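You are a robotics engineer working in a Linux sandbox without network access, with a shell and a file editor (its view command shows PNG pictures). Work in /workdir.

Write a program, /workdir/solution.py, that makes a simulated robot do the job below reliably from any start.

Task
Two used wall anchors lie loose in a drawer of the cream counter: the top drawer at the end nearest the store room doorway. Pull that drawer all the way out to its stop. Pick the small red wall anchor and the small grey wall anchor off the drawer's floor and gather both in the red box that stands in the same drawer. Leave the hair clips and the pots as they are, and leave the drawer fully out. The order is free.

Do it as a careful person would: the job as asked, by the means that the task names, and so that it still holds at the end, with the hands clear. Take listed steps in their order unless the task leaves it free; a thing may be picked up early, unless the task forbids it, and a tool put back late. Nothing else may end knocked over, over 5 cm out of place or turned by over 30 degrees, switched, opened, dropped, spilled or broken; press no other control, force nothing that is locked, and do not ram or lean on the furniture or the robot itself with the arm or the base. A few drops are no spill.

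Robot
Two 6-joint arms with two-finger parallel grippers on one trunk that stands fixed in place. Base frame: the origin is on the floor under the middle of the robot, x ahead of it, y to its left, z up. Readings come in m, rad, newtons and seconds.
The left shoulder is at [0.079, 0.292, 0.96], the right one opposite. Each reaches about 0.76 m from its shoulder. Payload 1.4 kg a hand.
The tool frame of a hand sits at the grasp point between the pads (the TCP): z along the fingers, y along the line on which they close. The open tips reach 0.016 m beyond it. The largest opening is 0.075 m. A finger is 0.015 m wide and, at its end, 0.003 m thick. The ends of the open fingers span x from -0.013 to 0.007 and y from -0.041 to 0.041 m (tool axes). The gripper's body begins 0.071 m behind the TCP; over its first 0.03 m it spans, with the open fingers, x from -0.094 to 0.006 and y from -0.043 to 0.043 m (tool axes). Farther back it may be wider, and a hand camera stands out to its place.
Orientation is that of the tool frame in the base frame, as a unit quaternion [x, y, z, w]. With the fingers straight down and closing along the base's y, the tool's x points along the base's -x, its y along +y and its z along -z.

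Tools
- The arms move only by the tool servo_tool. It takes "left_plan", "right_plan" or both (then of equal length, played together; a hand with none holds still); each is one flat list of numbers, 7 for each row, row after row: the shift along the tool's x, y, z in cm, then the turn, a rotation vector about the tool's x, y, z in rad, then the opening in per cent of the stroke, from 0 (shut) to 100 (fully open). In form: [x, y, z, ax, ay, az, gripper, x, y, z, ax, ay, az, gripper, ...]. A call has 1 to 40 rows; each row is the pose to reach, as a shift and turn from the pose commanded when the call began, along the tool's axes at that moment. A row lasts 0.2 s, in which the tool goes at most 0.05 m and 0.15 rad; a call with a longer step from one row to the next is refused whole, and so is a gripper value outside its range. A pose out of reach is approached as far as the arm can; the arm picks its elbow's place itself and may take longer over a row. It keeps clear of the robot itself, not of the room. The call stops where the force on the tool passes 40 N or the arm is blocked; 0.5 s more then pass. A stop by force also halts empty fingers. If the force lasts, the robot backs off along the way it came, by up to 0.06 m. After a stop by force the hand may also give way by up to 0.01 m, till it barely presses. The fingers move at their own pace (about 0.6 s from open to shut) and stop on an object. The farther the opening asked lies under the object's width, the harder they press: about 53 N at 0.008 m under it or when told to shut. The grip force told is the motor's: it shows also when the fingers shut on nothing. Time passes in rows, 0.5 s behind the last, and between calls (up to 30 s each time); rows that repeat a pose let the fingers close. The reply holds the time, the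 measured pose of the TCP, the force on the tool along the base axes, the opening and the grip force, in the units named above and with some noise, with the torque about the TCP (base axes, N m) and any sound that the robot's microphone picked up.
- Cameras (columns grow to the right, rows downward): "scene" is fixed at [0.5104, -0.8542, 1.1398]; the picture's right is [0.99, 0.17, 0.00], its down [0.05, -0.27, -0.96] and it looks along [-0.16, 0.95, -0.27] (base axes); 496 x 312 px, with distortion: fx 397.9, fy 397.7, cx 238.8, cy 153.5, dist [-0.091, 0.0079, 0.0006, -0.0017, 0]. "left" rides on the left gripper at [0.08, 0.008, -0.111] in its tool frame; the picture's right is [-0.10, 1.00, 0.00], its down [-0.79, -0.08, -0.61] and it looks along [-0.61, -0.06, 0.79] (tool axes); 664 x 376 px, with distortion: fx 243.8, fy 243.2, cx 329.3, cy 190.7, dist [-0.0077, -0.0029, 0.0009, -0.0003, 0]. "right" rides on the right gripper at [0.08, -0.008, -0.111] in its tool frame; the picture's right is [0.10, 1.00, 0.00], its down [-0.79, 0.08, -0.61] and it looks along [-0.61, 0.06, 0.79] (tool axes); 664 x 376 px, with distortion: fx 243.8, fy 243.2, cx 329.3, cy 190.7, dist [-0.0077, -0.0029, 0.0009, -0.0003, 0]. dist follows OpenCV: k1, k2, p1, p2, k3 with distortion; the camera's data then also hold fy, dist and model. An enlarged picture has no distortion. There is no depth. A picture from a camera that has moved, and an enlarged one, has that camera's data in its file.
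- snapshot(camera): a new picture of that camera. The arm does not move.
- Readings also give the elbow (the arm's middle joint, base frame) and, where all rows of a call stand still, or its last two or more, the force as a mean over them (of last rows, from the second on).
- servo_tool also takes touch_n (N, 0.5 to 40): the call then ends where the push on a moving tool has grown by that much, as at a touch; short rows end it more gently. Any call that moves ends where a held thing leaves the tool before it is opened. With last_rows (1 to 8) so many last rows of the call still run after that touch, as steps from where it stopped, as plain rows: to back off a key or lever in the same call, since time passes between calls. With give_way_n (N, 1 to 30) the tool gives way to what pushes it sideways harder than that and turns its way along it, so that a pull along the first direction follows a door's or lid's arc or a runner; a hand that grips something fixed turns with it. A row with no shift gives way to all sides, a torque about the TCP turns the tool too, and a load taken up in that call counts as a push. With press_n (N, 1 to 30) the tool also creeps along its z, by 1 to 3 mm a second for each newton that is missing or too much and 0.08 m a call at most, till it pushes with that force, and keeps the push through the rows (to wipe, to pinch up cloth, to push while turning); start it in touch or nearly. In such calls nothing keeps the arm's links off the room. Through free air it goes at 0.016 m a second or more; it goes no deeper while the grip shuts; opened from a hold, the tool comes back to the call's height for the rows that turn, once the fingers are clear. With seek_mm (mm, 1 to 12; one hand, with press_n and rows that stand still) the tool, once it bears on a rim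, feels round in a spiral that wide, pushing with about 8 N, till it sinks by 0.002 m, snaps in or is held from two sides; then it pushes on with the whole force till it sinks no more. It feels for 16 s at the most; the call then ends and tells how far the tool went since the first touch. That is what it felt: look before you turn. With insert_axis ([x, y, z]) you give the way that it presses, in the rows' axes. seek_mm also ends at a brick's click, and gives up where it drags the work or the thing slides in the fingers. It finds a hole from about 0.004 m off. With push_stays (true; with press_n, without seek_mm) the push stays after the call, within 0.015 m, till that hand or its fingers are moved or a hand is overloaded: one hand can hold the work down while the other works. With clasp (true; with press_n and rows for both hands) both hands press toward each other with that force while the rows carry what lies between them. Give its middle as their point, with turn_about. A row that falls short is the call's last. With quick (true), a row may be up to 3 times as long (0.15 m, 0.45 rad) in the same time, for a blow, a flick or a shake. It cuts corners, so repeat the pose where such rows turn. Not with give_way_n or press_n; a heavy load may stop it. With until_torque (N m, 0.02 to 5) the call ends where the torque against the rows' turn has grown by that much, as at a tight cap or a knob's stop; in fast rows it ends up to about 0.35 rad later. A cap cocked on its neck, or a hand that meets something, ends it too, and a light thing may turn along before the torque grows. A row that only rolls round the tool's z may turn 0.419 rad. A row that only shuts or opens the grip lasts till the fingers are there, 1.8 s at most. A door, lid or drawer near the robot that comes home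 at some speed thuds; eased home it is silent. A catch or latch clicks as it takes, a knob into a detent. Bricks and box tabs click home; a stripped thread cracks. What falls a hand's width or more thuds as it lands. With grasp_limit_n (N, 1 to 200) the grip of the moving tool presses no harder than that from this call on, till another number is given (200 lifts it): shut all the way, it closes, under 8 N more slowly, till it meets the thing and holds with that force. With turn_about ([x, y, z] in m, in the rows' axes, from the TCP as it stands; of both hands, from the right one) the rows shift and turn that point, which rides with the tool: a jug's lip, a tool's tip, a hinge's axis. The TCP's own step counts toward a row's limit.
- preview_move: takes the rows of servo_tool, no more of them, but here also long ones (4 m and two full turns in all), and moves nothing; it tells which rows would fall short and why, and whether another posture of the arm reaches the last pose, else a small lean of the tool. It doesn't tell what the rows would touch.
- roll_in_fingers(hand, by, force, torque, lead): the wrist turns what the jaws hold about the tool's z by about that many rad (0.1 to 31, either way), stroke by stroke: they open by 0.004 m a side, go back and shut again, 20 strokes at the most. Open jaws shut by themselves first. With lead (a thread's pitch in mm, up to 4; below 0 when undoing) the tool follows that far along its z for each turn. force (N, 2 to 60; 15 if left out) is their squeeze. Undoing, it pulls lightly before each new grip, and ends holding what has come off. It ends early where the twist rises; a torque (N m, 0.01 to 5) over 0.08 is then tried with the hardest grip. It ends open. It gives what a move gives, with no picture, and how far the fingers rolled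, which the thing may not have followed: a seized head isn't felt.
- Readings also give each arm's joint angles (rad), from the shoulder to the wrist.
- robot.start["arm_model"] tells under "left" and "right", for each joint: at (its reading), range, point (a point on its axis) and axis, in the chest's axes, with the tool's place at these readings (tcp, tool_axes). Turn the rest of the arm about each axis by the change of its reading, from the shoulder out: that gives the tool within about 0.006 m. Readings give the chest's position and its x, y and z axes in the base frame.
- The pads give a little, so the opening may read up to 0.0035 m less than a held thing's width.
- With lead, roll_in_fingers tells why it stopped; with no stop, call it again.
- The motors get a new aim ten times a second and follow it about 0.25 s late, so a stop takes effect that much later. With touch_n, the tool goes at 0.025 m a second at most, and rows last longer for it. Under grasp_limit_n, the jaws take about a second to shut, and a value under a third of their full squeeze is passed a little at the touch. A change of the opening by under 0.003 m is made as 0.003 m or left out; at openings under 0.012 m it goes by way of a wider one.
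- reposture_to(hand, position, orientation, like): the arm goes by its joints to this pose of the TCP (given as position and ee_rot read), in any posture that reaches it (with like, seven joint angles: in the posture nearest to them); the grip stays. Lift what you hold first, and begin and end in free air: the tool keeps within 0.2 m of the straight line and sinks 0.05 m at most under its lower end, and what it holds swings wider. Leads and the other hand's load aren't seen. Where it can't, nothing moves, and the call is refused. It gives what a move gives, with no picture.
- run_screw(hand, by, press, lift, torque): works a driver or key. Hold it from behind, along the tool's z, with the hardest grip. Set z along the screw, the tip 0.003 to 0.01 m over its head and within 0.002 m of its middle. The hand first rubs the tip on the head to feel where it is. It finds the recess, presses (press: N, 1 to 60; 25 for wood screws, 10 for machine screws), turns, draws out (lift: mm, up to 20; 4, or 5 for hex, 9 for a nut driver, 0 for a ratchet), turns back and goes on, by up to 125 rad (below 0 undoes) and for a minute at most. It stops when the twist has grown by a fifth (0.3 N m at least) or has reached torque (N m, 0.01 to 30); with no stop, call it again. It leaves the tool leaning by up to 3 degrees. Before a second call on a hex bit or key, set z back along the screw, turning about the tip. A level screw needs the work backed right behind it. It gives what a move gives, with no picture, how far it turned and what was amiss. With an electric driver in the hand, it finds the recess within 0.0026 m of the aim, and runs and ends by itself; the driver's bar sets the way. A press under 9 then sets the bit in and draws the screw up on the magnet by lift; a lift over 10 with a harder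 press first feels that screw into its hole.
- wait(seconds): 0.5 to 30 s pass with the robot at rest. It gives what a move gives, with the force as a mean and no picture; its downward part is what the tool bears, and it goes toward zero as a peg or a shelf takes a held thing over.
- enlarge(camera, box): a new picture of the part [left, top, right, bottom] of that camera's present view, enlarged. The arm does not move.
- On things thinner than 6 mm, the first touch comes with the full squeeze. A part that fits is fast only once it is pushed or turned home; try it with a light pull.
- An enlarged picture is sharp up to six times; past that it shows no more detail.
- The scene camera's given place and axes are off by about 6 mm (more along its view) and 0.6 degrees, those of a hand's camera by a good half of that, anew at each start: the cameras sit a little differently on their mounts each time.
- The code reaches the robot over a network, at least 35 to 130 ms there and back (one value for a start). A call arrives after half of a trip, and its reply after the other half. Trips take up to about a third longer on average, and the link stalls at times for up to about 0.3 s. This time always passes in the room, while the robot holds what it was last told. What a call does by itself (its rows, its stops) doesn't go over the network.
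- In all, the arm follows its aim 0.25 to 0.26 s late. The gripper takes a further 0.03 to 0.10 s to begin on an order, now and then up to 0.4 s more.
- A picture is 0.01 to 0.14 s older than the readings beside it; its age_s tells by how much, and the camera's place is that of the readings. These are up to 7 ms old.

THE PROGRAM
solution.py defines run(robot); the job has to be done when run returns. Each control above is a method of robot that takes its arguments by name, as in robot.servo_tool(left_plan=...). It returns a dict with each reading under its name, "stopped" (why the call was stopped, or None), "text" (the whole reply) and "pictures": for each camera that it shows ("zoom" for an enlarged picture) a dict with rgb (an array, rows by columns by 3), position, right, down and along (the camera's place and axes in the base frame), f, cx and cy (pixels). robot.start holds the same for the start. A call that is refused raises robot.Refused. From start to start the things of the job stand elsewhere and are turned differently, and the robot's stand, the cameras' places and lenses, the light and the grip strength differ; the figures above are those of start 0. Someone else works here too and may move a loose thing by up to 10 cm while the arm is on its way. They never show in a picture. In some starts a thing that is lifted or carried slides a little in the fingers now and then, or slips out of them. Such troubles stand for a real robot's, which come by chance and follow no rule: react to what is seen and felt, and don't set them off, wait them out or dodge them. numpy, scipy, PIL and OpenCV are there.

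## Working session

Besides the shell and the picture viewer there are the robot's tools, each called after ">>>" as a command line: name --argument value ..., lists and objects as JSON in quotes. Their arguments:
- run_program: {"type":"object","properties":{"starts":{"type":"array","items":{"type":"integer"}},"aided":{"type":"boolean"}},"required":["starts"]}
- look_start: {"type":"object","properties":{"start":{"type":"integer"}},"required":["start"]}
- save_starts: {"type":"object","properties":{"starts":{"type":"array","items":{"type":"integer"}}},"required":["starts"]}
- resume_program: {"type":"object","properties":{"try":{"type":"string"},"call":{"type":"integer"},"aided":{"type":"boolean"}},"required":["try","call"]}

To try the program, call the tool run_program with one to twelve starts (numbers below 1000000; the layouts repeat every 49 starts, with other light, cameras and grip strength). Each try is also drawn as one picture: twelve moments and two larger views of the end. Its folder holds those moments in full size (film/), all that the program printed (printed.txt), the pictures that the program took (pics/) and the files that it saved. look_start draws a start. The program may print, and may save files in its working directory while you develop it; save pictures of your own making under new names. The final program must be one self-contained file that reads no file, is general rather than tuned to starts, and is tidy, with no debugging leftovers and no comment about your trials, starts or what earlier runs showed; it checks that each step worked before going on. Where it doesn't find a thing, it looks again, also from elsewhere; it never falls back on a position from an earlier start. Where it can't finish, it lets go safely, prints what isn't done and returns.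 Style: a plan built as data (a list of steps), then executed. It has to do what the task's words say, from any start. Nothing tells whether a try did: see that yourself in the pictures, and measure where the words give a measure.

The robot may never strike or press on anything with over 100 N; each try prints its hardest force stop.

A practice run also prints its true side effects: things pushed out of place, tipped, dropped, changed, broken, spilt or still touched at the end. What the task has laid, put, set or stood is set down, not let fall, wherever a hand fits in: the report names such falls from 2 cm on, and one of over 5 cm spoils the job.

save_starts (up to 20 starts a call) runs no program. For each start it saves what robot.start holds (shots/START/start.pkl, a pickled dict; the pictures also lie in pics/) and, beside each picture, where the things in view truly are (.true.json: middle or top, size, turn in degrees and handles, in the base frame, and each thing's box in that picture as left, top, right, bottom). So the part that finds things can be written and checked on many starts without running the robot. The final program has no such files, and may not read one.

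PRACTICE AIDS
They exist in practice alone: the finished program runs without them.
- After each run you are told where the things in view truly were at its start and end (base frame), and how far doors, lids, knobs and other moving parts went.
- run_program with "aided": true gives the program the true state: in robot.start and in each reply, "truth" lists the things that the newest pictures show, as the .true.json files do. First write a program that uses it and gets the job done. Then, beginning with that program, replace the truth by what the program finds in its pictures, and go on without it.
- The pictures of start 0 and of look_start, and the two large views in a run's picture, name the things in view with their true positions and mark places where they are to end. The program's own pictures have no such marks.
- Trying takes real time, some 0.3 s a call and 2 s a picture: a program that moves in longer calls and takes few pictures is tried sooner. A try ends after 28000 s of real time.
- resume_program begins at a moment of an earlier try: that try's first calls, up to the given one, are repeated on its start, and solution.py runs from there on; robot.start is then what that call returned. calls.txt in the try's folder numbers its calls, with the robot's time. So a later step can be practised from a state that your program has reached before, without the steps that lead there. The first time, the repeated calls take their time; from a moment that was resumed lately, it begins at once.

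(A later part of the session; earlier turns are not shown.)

```bash
cd /workdir && ls && wc -l src/* && cat tools/build.sh tools/final.sh && cat src/e_task.py
```

```text
pics
runs
shots
solution.py
src
src_v1
src_v2
src_v3
src_v4
src_v5
src_v6
src_v7
start0
tools
view
  278 src/a_model.py
  320 src/b_see.py
  305 src/c_find.py
  220 src/d_move.py
  528 src/e_task.py
 1651 total
#!/bin/bash
# build.sh [devtail]
cd /workdir; cat src/[a-y]_*.py > tools/prog.py
if [ -n "$1" ]; then cat tools/prog.py "$@" > solution.py; fi
#!/bin/bash
# the clean program
cd /workdir; cat src/[a-y]_*.py | grep -v '# DEV$' | python -c "import sys;open('solution.py','w').write(sys.stdin.read().rstrip()+'\n')"
# ------------------------------------------------------------------------------------------------------ the job

HANDLE_OPENING, HOOK_Z = 0.038, 0.821
STAND_OFF, HOVER, LAST_LOOK, CARRY = 0.13, 0.058, 0.015, 0.062
TOUCH, SQUEEZE, LET_GO = 20, 25, 0.009

Pinch = namedtuple("Pinch", "turns skews rolls offsets opening width cost")
Grasp = namedtuple("Grasp", "colour hand pose pinch sink sweep cost")

LEANS = np.arange(-20, 46, 5)
ACROSS = Pinch([0, 180], np.arange(-30, 31, 10), np.arange(-24, 25, 4), np.linspace(-0.01, 0.01, 5),
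               0.028, 2 * ANCHOR_RADIUS, 0)
END_TO_END = Pinch([90, -90], np.arange(-15, 16, 5), np.arange(-9, 10, 3), np.linspace(-0.006, 0.006, 9),
                   0.064, ANCHOR_LENGTH, 2)
PINCHES = [ACROSS, ACROSS._replace(opening=0.02, cost=0.5), END_TO_END, END_TO_END._replace(opening=0.053, cost=2.8)]
SHUT = Pinch(ACROSS.turns, ACROSS.skews, np.arange(-36, 37, 6), [-0.008, 0, 0.008], 0, 0, 1)
SWEEPS = 0.04, 0.05, 0.03, 0.02


def rise(sweep):
    """The way up from a grasp; before a sweep it keeps off what the anchor lies against."""
    return UP if sweep is None else UP + 0.25 * unit(sweep)


class Job(Hands):
    """The steps of the job and the checks of their results. A step that cannot go on raises Trouble."""

    def __init__(self, robot):
        super().__init__(robot)
        self.grasp, self.tried, self.viewpoints, self.stop = None, [], [], np.inf

    def find_counter(self):
        lookouts = [None] + [(x, lean, turn) for x, lean in ((0.31, 20), (0.25, 5)) for turn in (0, 30, -30)]
        waiting = list(SIDE)
        for lookout in lookouts:
            for hand in list(waiting):
                if lookout is not None:
                    x, lean, turn = lookout
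                    goal = frame([x, 0.19 * SIDE[hand], 1.02], hand_axes([turn, lean, 0]))
                    self.play(hand, [np.linspace(arm_joints(hand, self.aim[hand]), arm_joints(hand, goal), 10)])
                if self.look(hand):
                    waiting.remove(hand)
            if self.estimate.located and (lookout is not None or not waiting):
                return
        raise Trouble("the counter is not in sight")

    def most_out(self):
        """How far the drawer can come before its front would meet the robot's beam."""
        outs = np.arange(0.1, TRAVEL + 0.0005, 0.001)
        corners = grid(FACE - outs, [-HALF_FRONT, HALF_FRONT], [PANEL_TOP])
        ahead = carried(inv(self.estimate.robot_frame()), corners)[:, 0].reshape(-1, 2).min(1)
        return outs[ahead > BEAM[1, 0]].max(initial=0.1)

    def plan_pull(self):
        """The hand and the poses with which to take the handle and pull it as far as there is room for the hand."""
        now, plans = self.estimate.out, []
        distances = 0.33, 0.3, 0.27, 0.24, 0.21
        for hand, side, first, last, far in product(SIDE, (1, -1), (45, 35, 55), (20, 30), distances):
            outs = np.linspace(now, far, 6)
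            leans = np.interp(outs, [0.08, far], [first, last])
            poses = frame(grid(-outs, [0], [HANDLE_Z]), hand_axes(side * grid([-90], [0], leans)))
            q, room = self.estimate.joints(hand, np.r_[[poses[0] @ pose((0, 0, -0.1))], poses])
            if far > now and far < self.most_out() - 0.02 and room.min() > 0.03:
                merit = far + min(room.min(), 0.25) / 2 - abs(first - 45) / 500 - last / 2000
                plans.append((merit, hand, poses, q, outs))
        for _, hand, poses, q, outs in sorted(plans, key=lambda plan: -plan[0]):
            beam = block_distance(arm_balls(hand, q[-1], HANDLE_OPENING)[0], BEAM[None]).min()
            gaps = [self.clearance(hand, row, HANDLE_OPENING, np.r_[furniture(out), surroundings(out)[1:]])
                    for row, out in zip(q[1:], outs)]
            if beam > 0.045 and min(gaps) > 0.003:
                return hand, poses
        raise Trouble("no hand reaches the drawer's handle")

    def pull_handle(self):
        hand, poses = self.plan_pull()
        self.use(hand)
        for back in 0.1, 0.14, 0.08:
            self.travel(hand, poses[0] @ pose((0, 0, -back)), HANDLE_OPENING)
            if self.look(hand):
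                break
        else:
            raise Trouble("the handle is not where it was seen")
        poses[0, 0, 3] = -self.estimate.out
        self.settle(hand, poses[0] @ pose((0, 0, -0.03)), 0.003, speed=0.1)
        try:
            self.settle(hand, poses[0], 0.005, touch_n=TOUCH)
            if not 0.006 < self.grip(hand, 0, grasp_limit_n=200) < 0.014:
                raise Trouble("the fingers missed the handle")
            self.play(hand, [self.estimate.joints(hand, np.r_[[self.aimed(hand)], poses[1:]])[0]], speed=0.07)
            self.estimate.set_out(-self.tool(hand)[0, 3], 0.005 if self.width(hand) > 0.006 else 0.05)
            self.slide(hand, self.tool(hand))
        finally:
            self.grip(hand, HANDLE_OPENING)
            self.back_off(hand, -0.04 * self.tool(hand)[:3, 2])
        self.look(hand)

    def draw_to_stop(self):
        """The handle ends up too near the robot for a hand, so the last stretch is pulled from behind the front."""
        most = self.most_out()
        if most < TRAVEL - 0.015 and self.estimate.out > most - 0.01:
            raise Trouble("the robot's own frame stands in the drawer's way")
        tries = grid([0, 0.06, -0.06], [0, 8, 16])

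        def hooked(behind, high=HOOK_Z):
            return frame(np.c_[np.full(len(tries), PANEL_BACK + behind), tries[:, 0], np.full(len(tries), high)],
                         hand_axes(np.outer(tries[:, 1], [0, 1, 0])))

        way, plans = np.stack([hooked(0.035 - self.estimate.out, high) for high in (0.9, HOOK_Z)], 1), {}
        for hand in SIDE:
            cost = np.abs(tries) @ [2, 0.05] + 0.5 * (hand in self.parked) + self.strain(hand, hooked(-most))
            plans[hand] = self.cheapest(hand, way, cost, lambda q: self.clearance(hand, q, 0, self.blocks()),
                                        0.012, 0.004)
        hand = min(plans, key=lambda h: plans[h][1])
        choice = plans[hand][0]
        if choice is None:
            raise Trouble("no hand reaches behind the drawer's front")
        self.use(hand)
        self.travel(hand, way[choice, 0], 0)
        self.look(hand)
        self.settle(hand, hooked(0.035 - self.estimate.out, 0.9)[choice], 0.008)
        self.settle(hand, hooked(0.035 - self.estimate.out)[choice], 0.008, speed=0.08)
        reached = self.estimate.out - 0.01
        for aim in np.arange(max(self.estimate.out, most - 0.02), most + 0.11, 0.015):
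            stopped = self.slide(hand, hooked(FINGER_FRONT - aim)[choice], speed=0.05)
            edge = carried(self.tool(hand), np.array([[FINGER_FRONT, 0, HOOK_Z - PANEL_TOP]]))[0]
            before, reached = reached, PANEL_BACK - edge[0]
            stalled = stopped or (reached > most - 0.012 and reached - before < 0.004 and aim > reached + 0.03)
            if stalled:
                break
        self.estimate.set_out(min(reached, TRAVEL), 0.006)
        self.back_off(hand, [0.03, 0, 0], 0.08 * UP)
        if not self.look(hand):
            self.survey(self.open_floor())
        if stalled and self.estimate.out > TRAVEL - 0.006:
            self.stop = min(self.estimate.out, TRAVEL)

    def is_fully_out(self):
        return self.estimate.out > self.stop - 0.003

    def open_floor(self):
        """The floor that is not under the worktop, without what the box and the pots stand on."""
        return (MAP[..., 0] < self.estimate.out + TOP_FRONT) & ~grown(self.contents.footprints(), 17)

    def covered(self, hand, poses, spots):
        """Whether the furniture, the box or a pot hides each spot from the camera, at each pose of the hand."""
        eyes, solid = (poses @ self.estimate.mount[hand])[:, None, :3, 3], grown(self.contents.footprints(), 2)
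        rays = [cast(eyes, spots, z) + [self.estimate.out, 0, 0] for z in ((LYING + BOX_RIM) / 2, BOX_RIM)]
        return hidden(eyes, spots, furniture(self.estimate.out)) | lookup(solid, cells(np.array(rays))).any(0)

    def survey(self, wanted):
        """Looks from a new place from which most of the wanted part of the floor is in sight."""
        step = 1 + int(np.sqrt(wanted.sum() / 400))
        spots = at_height(INSIDE[::step, ::step][wanted[::step, ::step]], LYING) - [self.estimate.out, 0, 0]
        tries = grid(np.linspace(0.1, 0.38, 5), np.linspace(-0.18, 0.18, 7), [0.92, 0.97],
                     np.arange(-100, 101, 25), [-18, 0, 12, 25], [0])
        poses = frame(tries[:, :3] - [self.estimate.out, 0, 0], hand_axes(tries[:, 3:]))
        plans = {}
        for hand in SIDE:
            view, cameras = self.last_view[hand], poses @ self.estimate.mount[hand]
            view.mask_hand(self.estimate.mount[hand], 0)
            eyes = cameras[:, None, :3, 3]
            shown = view.in_sight(view.pixels(spots, cameras)) & ~self.covered(hand, poses, spots)
            worth = (shown * np.minimum(0.36 / norm(spots - eyes), 1) ** 2).sum(1) / max(len(spots), 1)
            again = sum(np.exp(-(norm(eyes[:, 0] - eye) / 0.06) ** 2) for eye in self.viewpoints[-4:])
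            plans[hand] = self.cheapest(hand, poses[:, None], 4 * (1 - worth) + again + self.swing_cost(hand, poses),
                                        lambda q: self.clearance(hand, q, 0, self.blocks()), 0.03, 0.015)
        hand = min(plans, key=lambda h: plans[h][1])
        if plans[hand][0] is None:
            raise Trouble("no hand can look into the drawer")
        self.use(hand)
        self.travel(hand, poses[plans[hand][0]], 0)
        self.look(hand)
        self.viewpoints.append(self.last_view[hand].pose[:3, 3])

    def search(self, colour):
        """Looks over the whole floor, view by view, till the box and this anchor are found."""
        contents = self.contents
        contents.unseen[:] = True
        for _ in range(7):
            wanted = contents.unseen & self.open_floor()
            if (contents.anchors[colour] is not None and contents.box is not None) or wanted.sum() < 400:
                break
            self.survey(grown(wanted, 12))

    def look_over(self):
        """Shows whether the drawer has crept in or an anchor still lies on its floor."""
        self.estimate.doubt_drawer(0.003)
        self.survey(self.open_floor())

    def pinch_poses(self, anchor, pinch):
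        """Poses for a pinch, with the tip of one open finger on the floor; their costs, and how far they sink as the
        fingers shut."""
        turn, skew, lean, roll, off = grid(pinch.turns, pinch.skews, LEANS, pinch.rolls, pinch.offsets).T
        axes = hand_axes(np.c_[np.degrees(anchor.angle) + turn + skew, lean, roll])
        height = -(finger_tips(pinch.width) @ axes[:, 2].T).min(0)
        depth = (height - ANCHOR_RADIUS) / -axes[:, 2, 2]
        aside = off[:, None] * heading(anchor.angle + np.radians(turn))
        middle = at_height(anchor.centre - [self.estimate.out, 0], LYING)
        poses = frame(middle + aside - depth[:, None] * axes[..., 2], axes)
        cost = pinch.cost + (skew / 22) ** 2 + ((lean - 8) / 35) ** 2 + (roll / 14) ** 2 + (off / 0.011) ** 2
        if pinch.width == ANCHOR_LENGTH:
            ends = middle + np.outer([-0.5, 0.5], ANCHOR_LENGTH * heading(anchor.angle))
            x, _, z = carried(inv(poses), ends).T
            bite = np.min([TIP - z, FINGER_FRONT - x, x - np.interp(z, FINGER_Z, FINGER_BACK)], (0, 1))
            cost += np.where(bite < 0.0015, np.inf, 5 * (1 - bite / ANCHOR_RADIUS) ** 2)
        sink = (pinch.opening - pinch.width) / 2 * np.abs(axes[:, 2, 1])
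        self.tries = np.c_[turn + skew, lean, roll, off]  # DEV
        return shifted(poses, sink[:, None] * UP), cost, sink

    def ways_out(self, anchor, things):
        """For each length of sweep, the shift over bare floor that leaves the anchor most room, and its cost."""
        turn, skew = grid([90, -90], SHUT.skews).T
        for length in SWEEPS:
            shifts = length * heading(anchor.angle + np.radians(turn + skew))
            paths = anchor_points(anchor) + shifts[:, None, None] * np.linspace(0.25, 1, 6)[:, None, None]
            walls, apart = wall_gap(paths).min(-1), things(paths).min(-1)
            roof = self.estimate.out + TOP_FRONT - anchor.centre[0] - shifts[:, 0]
            cramped = np.maximum(1 - np.c_[walls[:, -1], apart[:, -1], roof] / [0.05, 0.03, 0.11], 0) @ [2, 2.5, 2]
            cost = cramped + 5 * length + 20 * np.maximum(shifts[:, 0] + 0.005, 0) + (skew / 60) ** 2
            cost[np.minimum(walls, apart).min(1) < ANCHOR_RADIUS + 0.001] = np.inf
            if np.isfinite(cost.min()):
                yield shifts[cost.argmin()], cost.min()

    def sweep_poses(self, anchor, sweep):
        """Poses with the shut fingertips on the floor behind the anchor, and their costs."""
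        backs = np.linspace(0.001, 0.009, 5)
        turn, skew, lean, roll, off, back = grid(SHUT.turns, SHUT.skews, LEANS[::2], SHUT.rolls, SHUT.offsets, backs).T
        axes, along = hand_axes(np.c_[np.degrees(anchor.angle) + turn + skew, lean, roll]), heading(anchor.angle)
        across, tips = unit(sweep - sweep @ along * along), finger_tips(0) @ np.swapaxes(axes, 1, 2)
        reach = np.c_[tips.mean(1) @ along - off, (tips @ across).max(1) + back, tips[..., 2].min(1)]
        poses = frame(at_height(anchor.centre - [self.estimate.out, 0], FLOOR) - reach @ [along, across, UP], axes)
        cost = SHUT.cost + (axes[..., 1] @ along / 0.4) ** 2 + ((lean - 8) / 50) ** 2 + (roll / 50) ** 2
        self.tries = np.c_[turn + skew, lean, roll, off, back]  # DEV
        return poses, cost + (off / 0.015) ** 2 + ((backs[-1] - back) / 0.006) ** 2

    def approaches(self, anchor, things):
        """Pinches and sweeps: the fingers' setting, poses, costs, sinks, the sweep, and shifts that must be clear."""
        for pinch in PINCHES:
            yield pinch, *self.pinch_poses(anchor, pinch), None, np.outer([0, 0.025, HOVER], UP)
        swept = sum(tried.sweep is not None for tried in self.tried)
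        for sweep, extra in self.ways_out(anchor, things):
            poses, cost = self.sweep_poses(anchor, sweep)
            ahead = 0.006 * unit(sweep)
            yield SHUT, poses, cost + extra + swept, 0 * cost, sweep, (ahead, sweep + ahead, HOVER * rise(sweep))

    def plan_grasp(self, seen, colour):
        """The best way to pinch the anchor or to sweep it clear, if any; ways that were tried count for less."""
        anchor, best = seen._replace(centre=seen.centre - into_wall(seen)), None
        things, blocks = self.contents.distance(spare=seen), self.blocks(floor=False)
        points = anchor_points(anchor) - [self.estimate.out, 0, 0]
        for pinch, poses, own, sink, sweep, shifts in self.approaches(anchor, things):
            ways = np.stack([shifted(poses, by) for by in shifts], 1)
            for hand in SIDE if best is None or own.min() < best.cost else ():
                cost = own + self.swing_cost(hand, ways[:, 2]) + 0.6 * self.covered(hand, ways[:, 1], points).mean(1)
                for tried in self.tried:
                    cost += 0.6 * (tried.hand == hand) * np.exp(-(norm(between(tried.pose, poses)[:, 3:]) / 0.4) ** 2)
                k, cost = self.cheapest(hand, ways, cost,
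                                        lambda q: self.clearance(hand, q, pinch.opening, blocks, things),
                                        0.008, 0.001, best.cost if best else np.inf)
                if k is not None:
                    goal = shifted(poses[k], at_height(into_wall(seen), 0))
                    best = Grasp(colour, hand, goal, pinch, sink[k], sweep, cost)
                    self.note = self.tries[k]  # DEV
        return best

    def stand_off(self, hand, hover):
        """The highest pose above this one that is in reach and clear."""
        poses = shifted(hover, np.linspace(STAND_OFF - HOVER, 0, 6)[:, None] * UP)
        q, room = self.estimate.joints(hand, poses)
        fine = (room > 0.04) & (self.clearance(hand, q, 0.03, self.blocks()) > 0.008)
        return poses[fine.argmax() if fine.any() else -1]

    def close_in(self, colour):
        """Comes down over the anchor and looks at each height; gives the grasp, or None if the anchor is elsewhere."""
        anchor = self.contents.anchors[colour]
        grasp = self.plan_grasp(anchor, colour)
        if grasp is None:
            self.survey(around(anchor, 0.025))
            raise Trouble("there is no room to take the anchor")
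        hand, goal, opening = grasp.hand, grasp.pose, grasp.pinch.opening
        self.use(hand)
        near = self.is_above(hand, goal, STAND_OFF, 0.06, 0.6)
        for height in (HOVER, LAST_LOOK) if near else (STAND_OFF, HOVER, LAST_LOOK):
            hover = shifted(goal, HOVER * rise(grasp.sweep))
            if height == STAND_OFF:
                self.travel(hand, self.stand_off(hand, hover), opening)
            elif height == HOVER and not self.is_above(hand, hover, 0, 0.012, 0.15):
                self.travel(hand, hover, opening, speed=0.12)
            else:
                self.settle(hand, hover, 0.007, opening=opening)
            if height == LAST_LOOK:
                self.settle(hand, shifted(goal, LAST_LOOK * UP), 0.003, touch_n=TOUCH)
            if not self.look(hand):
                self.survey(around(anchor, 0.025))
                return None
            seen = self.contents.anchors[colour]
            if seen is None or not lies_as(seen, anchor):
                return None
            goal = shifted(grasp.pose, at_height(seen.centre - anchor.centre, 0))
        return grasp._replace(pose=goal)

    def line_up(self, colour):
        contents = self.contents
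        for _ in range(6):
            self.search(colour)
            if (anchor := contents.anchors[colour]) is None or contents.box is None:
                raise Trouble("the red box is not in sight" if contents.box is None else "the anchor is not in sight")
            if anchor.sightings < 2:
                self.survey(around(anchor, 0.025))
                if contents.anchors[colour] is anchor:
                    contents.anchors[colour] = None
            elif (grasp := self.close_in(colour)) is not None and contents.box is not None:
                return grasp
        raise Trouble("the anchor could not be lined up")

    def touch_down(self, hand, goal, press):
        """Goes down to the goal, with the command leading as it does now and `press` metres farther."""
        for _ in range(2):
            miss = goal[:3, 3] - self.tool(hand)[:3, 3]
            self.slide(hand, shifted(self.aimed(hand), miss - press * UP), touch_n=TOUCH)
            above = self.tool(hand)[2, 3] - goal[2, 3]
            if not 0.003 < above < 0.014:
                break
        return above

    def holds(self):
        grasp = self.grasp
        if grasp is None or self.opening[grasp.hand] > 0:
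            return False
        return -0.005 < self.width(grasp.hand) - grasp.pinch.width < 0.003

    def check_hold(self):
        if not self.holds():
            raise Trouble("the anchor has slipped out of the fingers")

    def load_points(self):
        """Where in the drawer the anchor is, or would be, that the hand took."""
        hand = self.grasp.hand
        return carried(self.tool(hand), self.load[hand]) + [self.estimate.out, 0, 0]

    def glide(self, hand, goal):
        """Goes level toward the goal, with the command leading as it does now."""
        miss = goal[:3, 3] - self.tool(hand)[:3, 3]
        self.slide(hand, shifted(self.aimed(hand), miss * [1, 1, 0]), speed=0.025)

    def sweep_clear(self, grasp):
        """Brings the shut fingers down along what the anchor lies against, and sweeps it into the open."""
        hand, anchors = grasp.hand, self.contents.anchors
        behind, ahead = shifted(grasp.pose, -0.003 * unit(grasp.sweep)), shifted(grasp.pose, grasp.sweep)
        self.tried.append(grasp)
        self.glide(hand, behind)
        if self.touch_down(hand, behind, 0.008) < 0.011:
            self.glide(hand, ahead)
            self.glide(hand, ahead)
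        self.back_off(hand, HOVER * UP)
        anchor = anchors[grasp.colour]
        anchors[grasp.colour] = Anchor(anchor.centre + grasp.sweep[:2], anchor.angle, 1)

    def take(self, colour):
        for _ in range(3):
            if (grasp := self.line_up(colour)).sweep is None:
                break
            self.sweep_clear(grasp)
        else:
            raise Trouble("the anchor does not come into the open")
        hand, contents = grasp.hand, self.contents
        self.tried.append(grasp)
        if self.touch_down(hand, grasp.pose, 0.005 + grasp.sink) > 0.005:
            self.back_off(hand, HOVER * UP)
            raise Trouble("the fingers did not reach the drawer's floor")
        self.grip(hand, grasp.pinch.width + 0.006)
        self.grip(hand, 0, grasp_limit_n=SQUEEZE)
        load = carried(inv(self.tool(hand)), anchor_points(contents.anchors[colour]) - [self.estimate.out, 0, 0])
        self.grasp, contents.anchors[colour] = grasp, None
        contents.boxed.pop(colour, None)
        if not self.holds():
            self.grip(hand, grasp.pinch.opening)
            self.back_off(hand, HOVER * UP)
            raise Trouble("the fingers missed the anchor")
        self.load[hand] = load * [1, grasp.pinch.width == ANCHOR_LENGTH, 1]

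    def plan_release(self):
        """The best pose in which to lay what the hand holds on the box's floor, beside what lies there. Only where
        the hand does not fit that deep does it stay a little higher."""
        hand, box, boxed = self.grasp.hand, self.contents.box, list(self.contents.boxed.values())
        things, blocks = self.contents.distance(), self.blocks(floor=False)
        opening, load = self.grasp.pinch.width + LET_GO, self.load[hand]
        tries = grid(np.linspace(-0.024, 0.024, 5), np.linspace(-0.018, 0.018, 5), np.arange(-180, 180, 15),
                     np.arange(-20, 41, 10), np.arange(-20, 21, 10))
        axes = hand_axes(tries[:, 2:] + [np.degrees(box[2]) % 15, 0, 0])
        places = carried(box_frame(box), at_height(tries[:, :2], 0))[:, :2] - (axes @ load.mean(0))[:, :2]
        laid = carried(inv(box_frame(box)) @ frame(at_height(places, 0), axes), load)[..., :2]
        cost = (axes[:, 2] @ unit(load[-1] - load[0]) / 0.35) ** 2 + (tries[:, 4] / 30) ** 2
        cost += 0 if boxed else 0.3 * (1 - np.abs(tries[:, 0]) / 0.024)
        for other in boxed:
            cost += 1.5 * np.maximum(1 - norm(laid[:, :, None] - other[:, :2]).min((1, 2)) / 0.028, 0)
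        tips, under = (finger_tips(opening) @ axes[:, 2].T).min(0), (load @ axes[:, 2].T).min(0) - ANCHOR_RADIUS
        best, limit = None, np.inf
        for above, extra in (0.002, 0), (0.009, 0.3), (0.015, 1), (0.03, 5):
            if extra < limit:
                heights = BOX_FLOOR + np.maximum(0.002 - tips, above - under)
                poses = frame(np.c_[places - [self.estimate.out, 0], heights], axes)
                ways = np.stack([shifted(poses, up * UP) for up in (0, 0.02, 0.04, CARRY)], 1)
                k, limit = self.cheapest(hand, ways, cost + extra + 2 * self.swing_cost(hand, ways[:, -1]),
                                         lambda q: self.clearance(hand, q, opening, blocks, things),
                                         0.012, 0.001, limit)
                best = best if k is None else poses[k]
                self.note = self.note if k is None else np.r_[tries[k], 1000 * above, limit]  # DEV
        if best is None:
            raise Trouble("there is no room to reach into the box")
        return best

    def carry_to_box(self):
        """Carries the anchor low to the box, following that if it has moved; gives the pose to let go in."""
        hand, contents, goal = self.grasp.hand, self.contents, self.plan_release()
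        self.slide(hand, shifted(self.grasp.pose, (CARRY + 0.006) * UP), speed=0.09)
        for _ in range(4):
            self.check_hold()
            box = contents.box
            self.travel(hand, shifted(goal, CARRY * UP), speed=0.12)
            self.look(hand)
            self.check_hold()
            if contents.box is None:
                break
            if same_place(contents.box, box):
                return shifted(goal, at_height(contents.box[:2] - box[:2], 0))
            goal = self.plan_release()
        raise Trouble("the red box is not where it was seen")

    def lower(self, goal):
        """Sets the anchor down; tells how far above the goal the hand came to rest."""
        hand = self.grasp.hand
        if self.tool(hand)[2, 3] > goal[2, 3] + 0.02:
            self.settle(hand, shifted(goal, (CARRY - 0.008) * UP), 0.005)
            self.settle(hand, shifted(goal, 0.016 * UP), 0.005, touch_n=TOUCH)
        return self.touch_down(hand, goal, 0.001)

    def let_go(self):
        """Opens the fingers and rises. An anchor that left them over the box is booked as lying in it."""
        grasp, contents = self.grasp, self.contents
        if contents.box is not None:
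            points = carried(inv(box_frame(contents.box)), self.load_points())
            if (np.abs(points.mean(0)[:2]) < BOX_HALF + 0.01).all():
                contents.boxed[grasp.colour] = points
        self.load[grasp.hand] = NOTHING
        self.grip(grasp.hand, grasp.pinch.width + LET_GO)
        self.back_off(grasp.hand, max(FLOOR + TIP + CARRY + 0.015 - self.tool(grasp.hand)[2, 3], 0) * UP)

    def gather(self, colour):
        self.take(colour)
        if self.lower(self.carry_to_box()) > 0.015:
            raise Trouble("the anchor could not be set down")
        self.check_hold()
        box = self.contents.box
        self.let_go()
        self.tried.clear()
        self.look(self.grasp.hand)
        if self.contents.box is None or not same_place(self.contents.box, box):
            self.search(colour)

    def recover(self):
        """After trouble, an anchor that is still held is laid back where it was taken, and one that fell is sought."""
        grasp = self.grasp
        if grasp is None or not len(self.load[grasp.hand]):
            return
        with suppress(Trouble):
            if self.holds() and not self.is_above(grasp.hand, grasp.pose, CARRY, 0.012, 0.15):
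                self.travel(grasp.hand, shifted(grasp.pose, CARRY * UP), speed=0.12)
            if self.holds():
                self.lower(grasp.pose)
        self.let_go()
        self.search(grasp.colour)

    def withdraw(self):
        for hand in sorted(SIDE, key=lambda h: h in self.parked):
            self.park(hand)

    def is_gathered(self, colour):
        return colour in self.contents.boxed and self.contents.anchors[colour] is None


Step = namedtuple("Step", "name action done tries needed")


def gather_step(colour):
    return Step(f"put the {colour} anchor in the box", lambda job: job.gather(colour),
                lambda job: job.is_gathered(colour), 5, False)


WORK = [
    Step("find the cream counter", Job.find_counter, lambda job: job.estimate.located, 1, True),
    Step("pull the drawer out by its handle", Job.pull_handle, lambda job: job.estimate.out > 0.17, 3, True),
    Step("bring the drawer to its stop", Job.draw_to_stop, Job.is_fully_out, 3, False),
    gather_step("red"),
    gather_step("grey"),
]
REVIEW = Step("look the drawer over", Job.look_over, None, 1, False)
LEAVE = Step("take the hands away", Job.withdraw, lambda job: len(job.parked) == len(SIDE), 3, False)
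PLAN = WORK + [REVIEW] + WORK


def execute(job, step):
    """Tries a step till its result checks out; gives the reason if it never does."""
    reason = "its result did not check out"
    for _ in range(step.tries):
        if step.done is not None and step.done(job):
            break
        try:
            step.action(job)
        except (Trouble, job.robot.Refused) as trouble:
            reason = str(trouble)
            print("TROUBLE", step.name, "-", reason)  # DEV
            with suppress(Trouble, job.robot.Refused):
                job.recover()
    return None if step.done is None or step.done(job) else reason


def run(robot):
    job, reasons = Job(robot), {}
    for step in PLAN:
        reasons[step.name] = execute(job, step)
        if reasons[step.name] and step.needed:
            break
    if job.estimate.located:
        reasons[LEAVE.name] = execute(job, LEAVE)
    for step in WORK + [LEAVE]:
        if not step.done(job):
            print(f"Not done: {step.name} ({reasons.get(step.name) or 'an earlier step failed'})")
```

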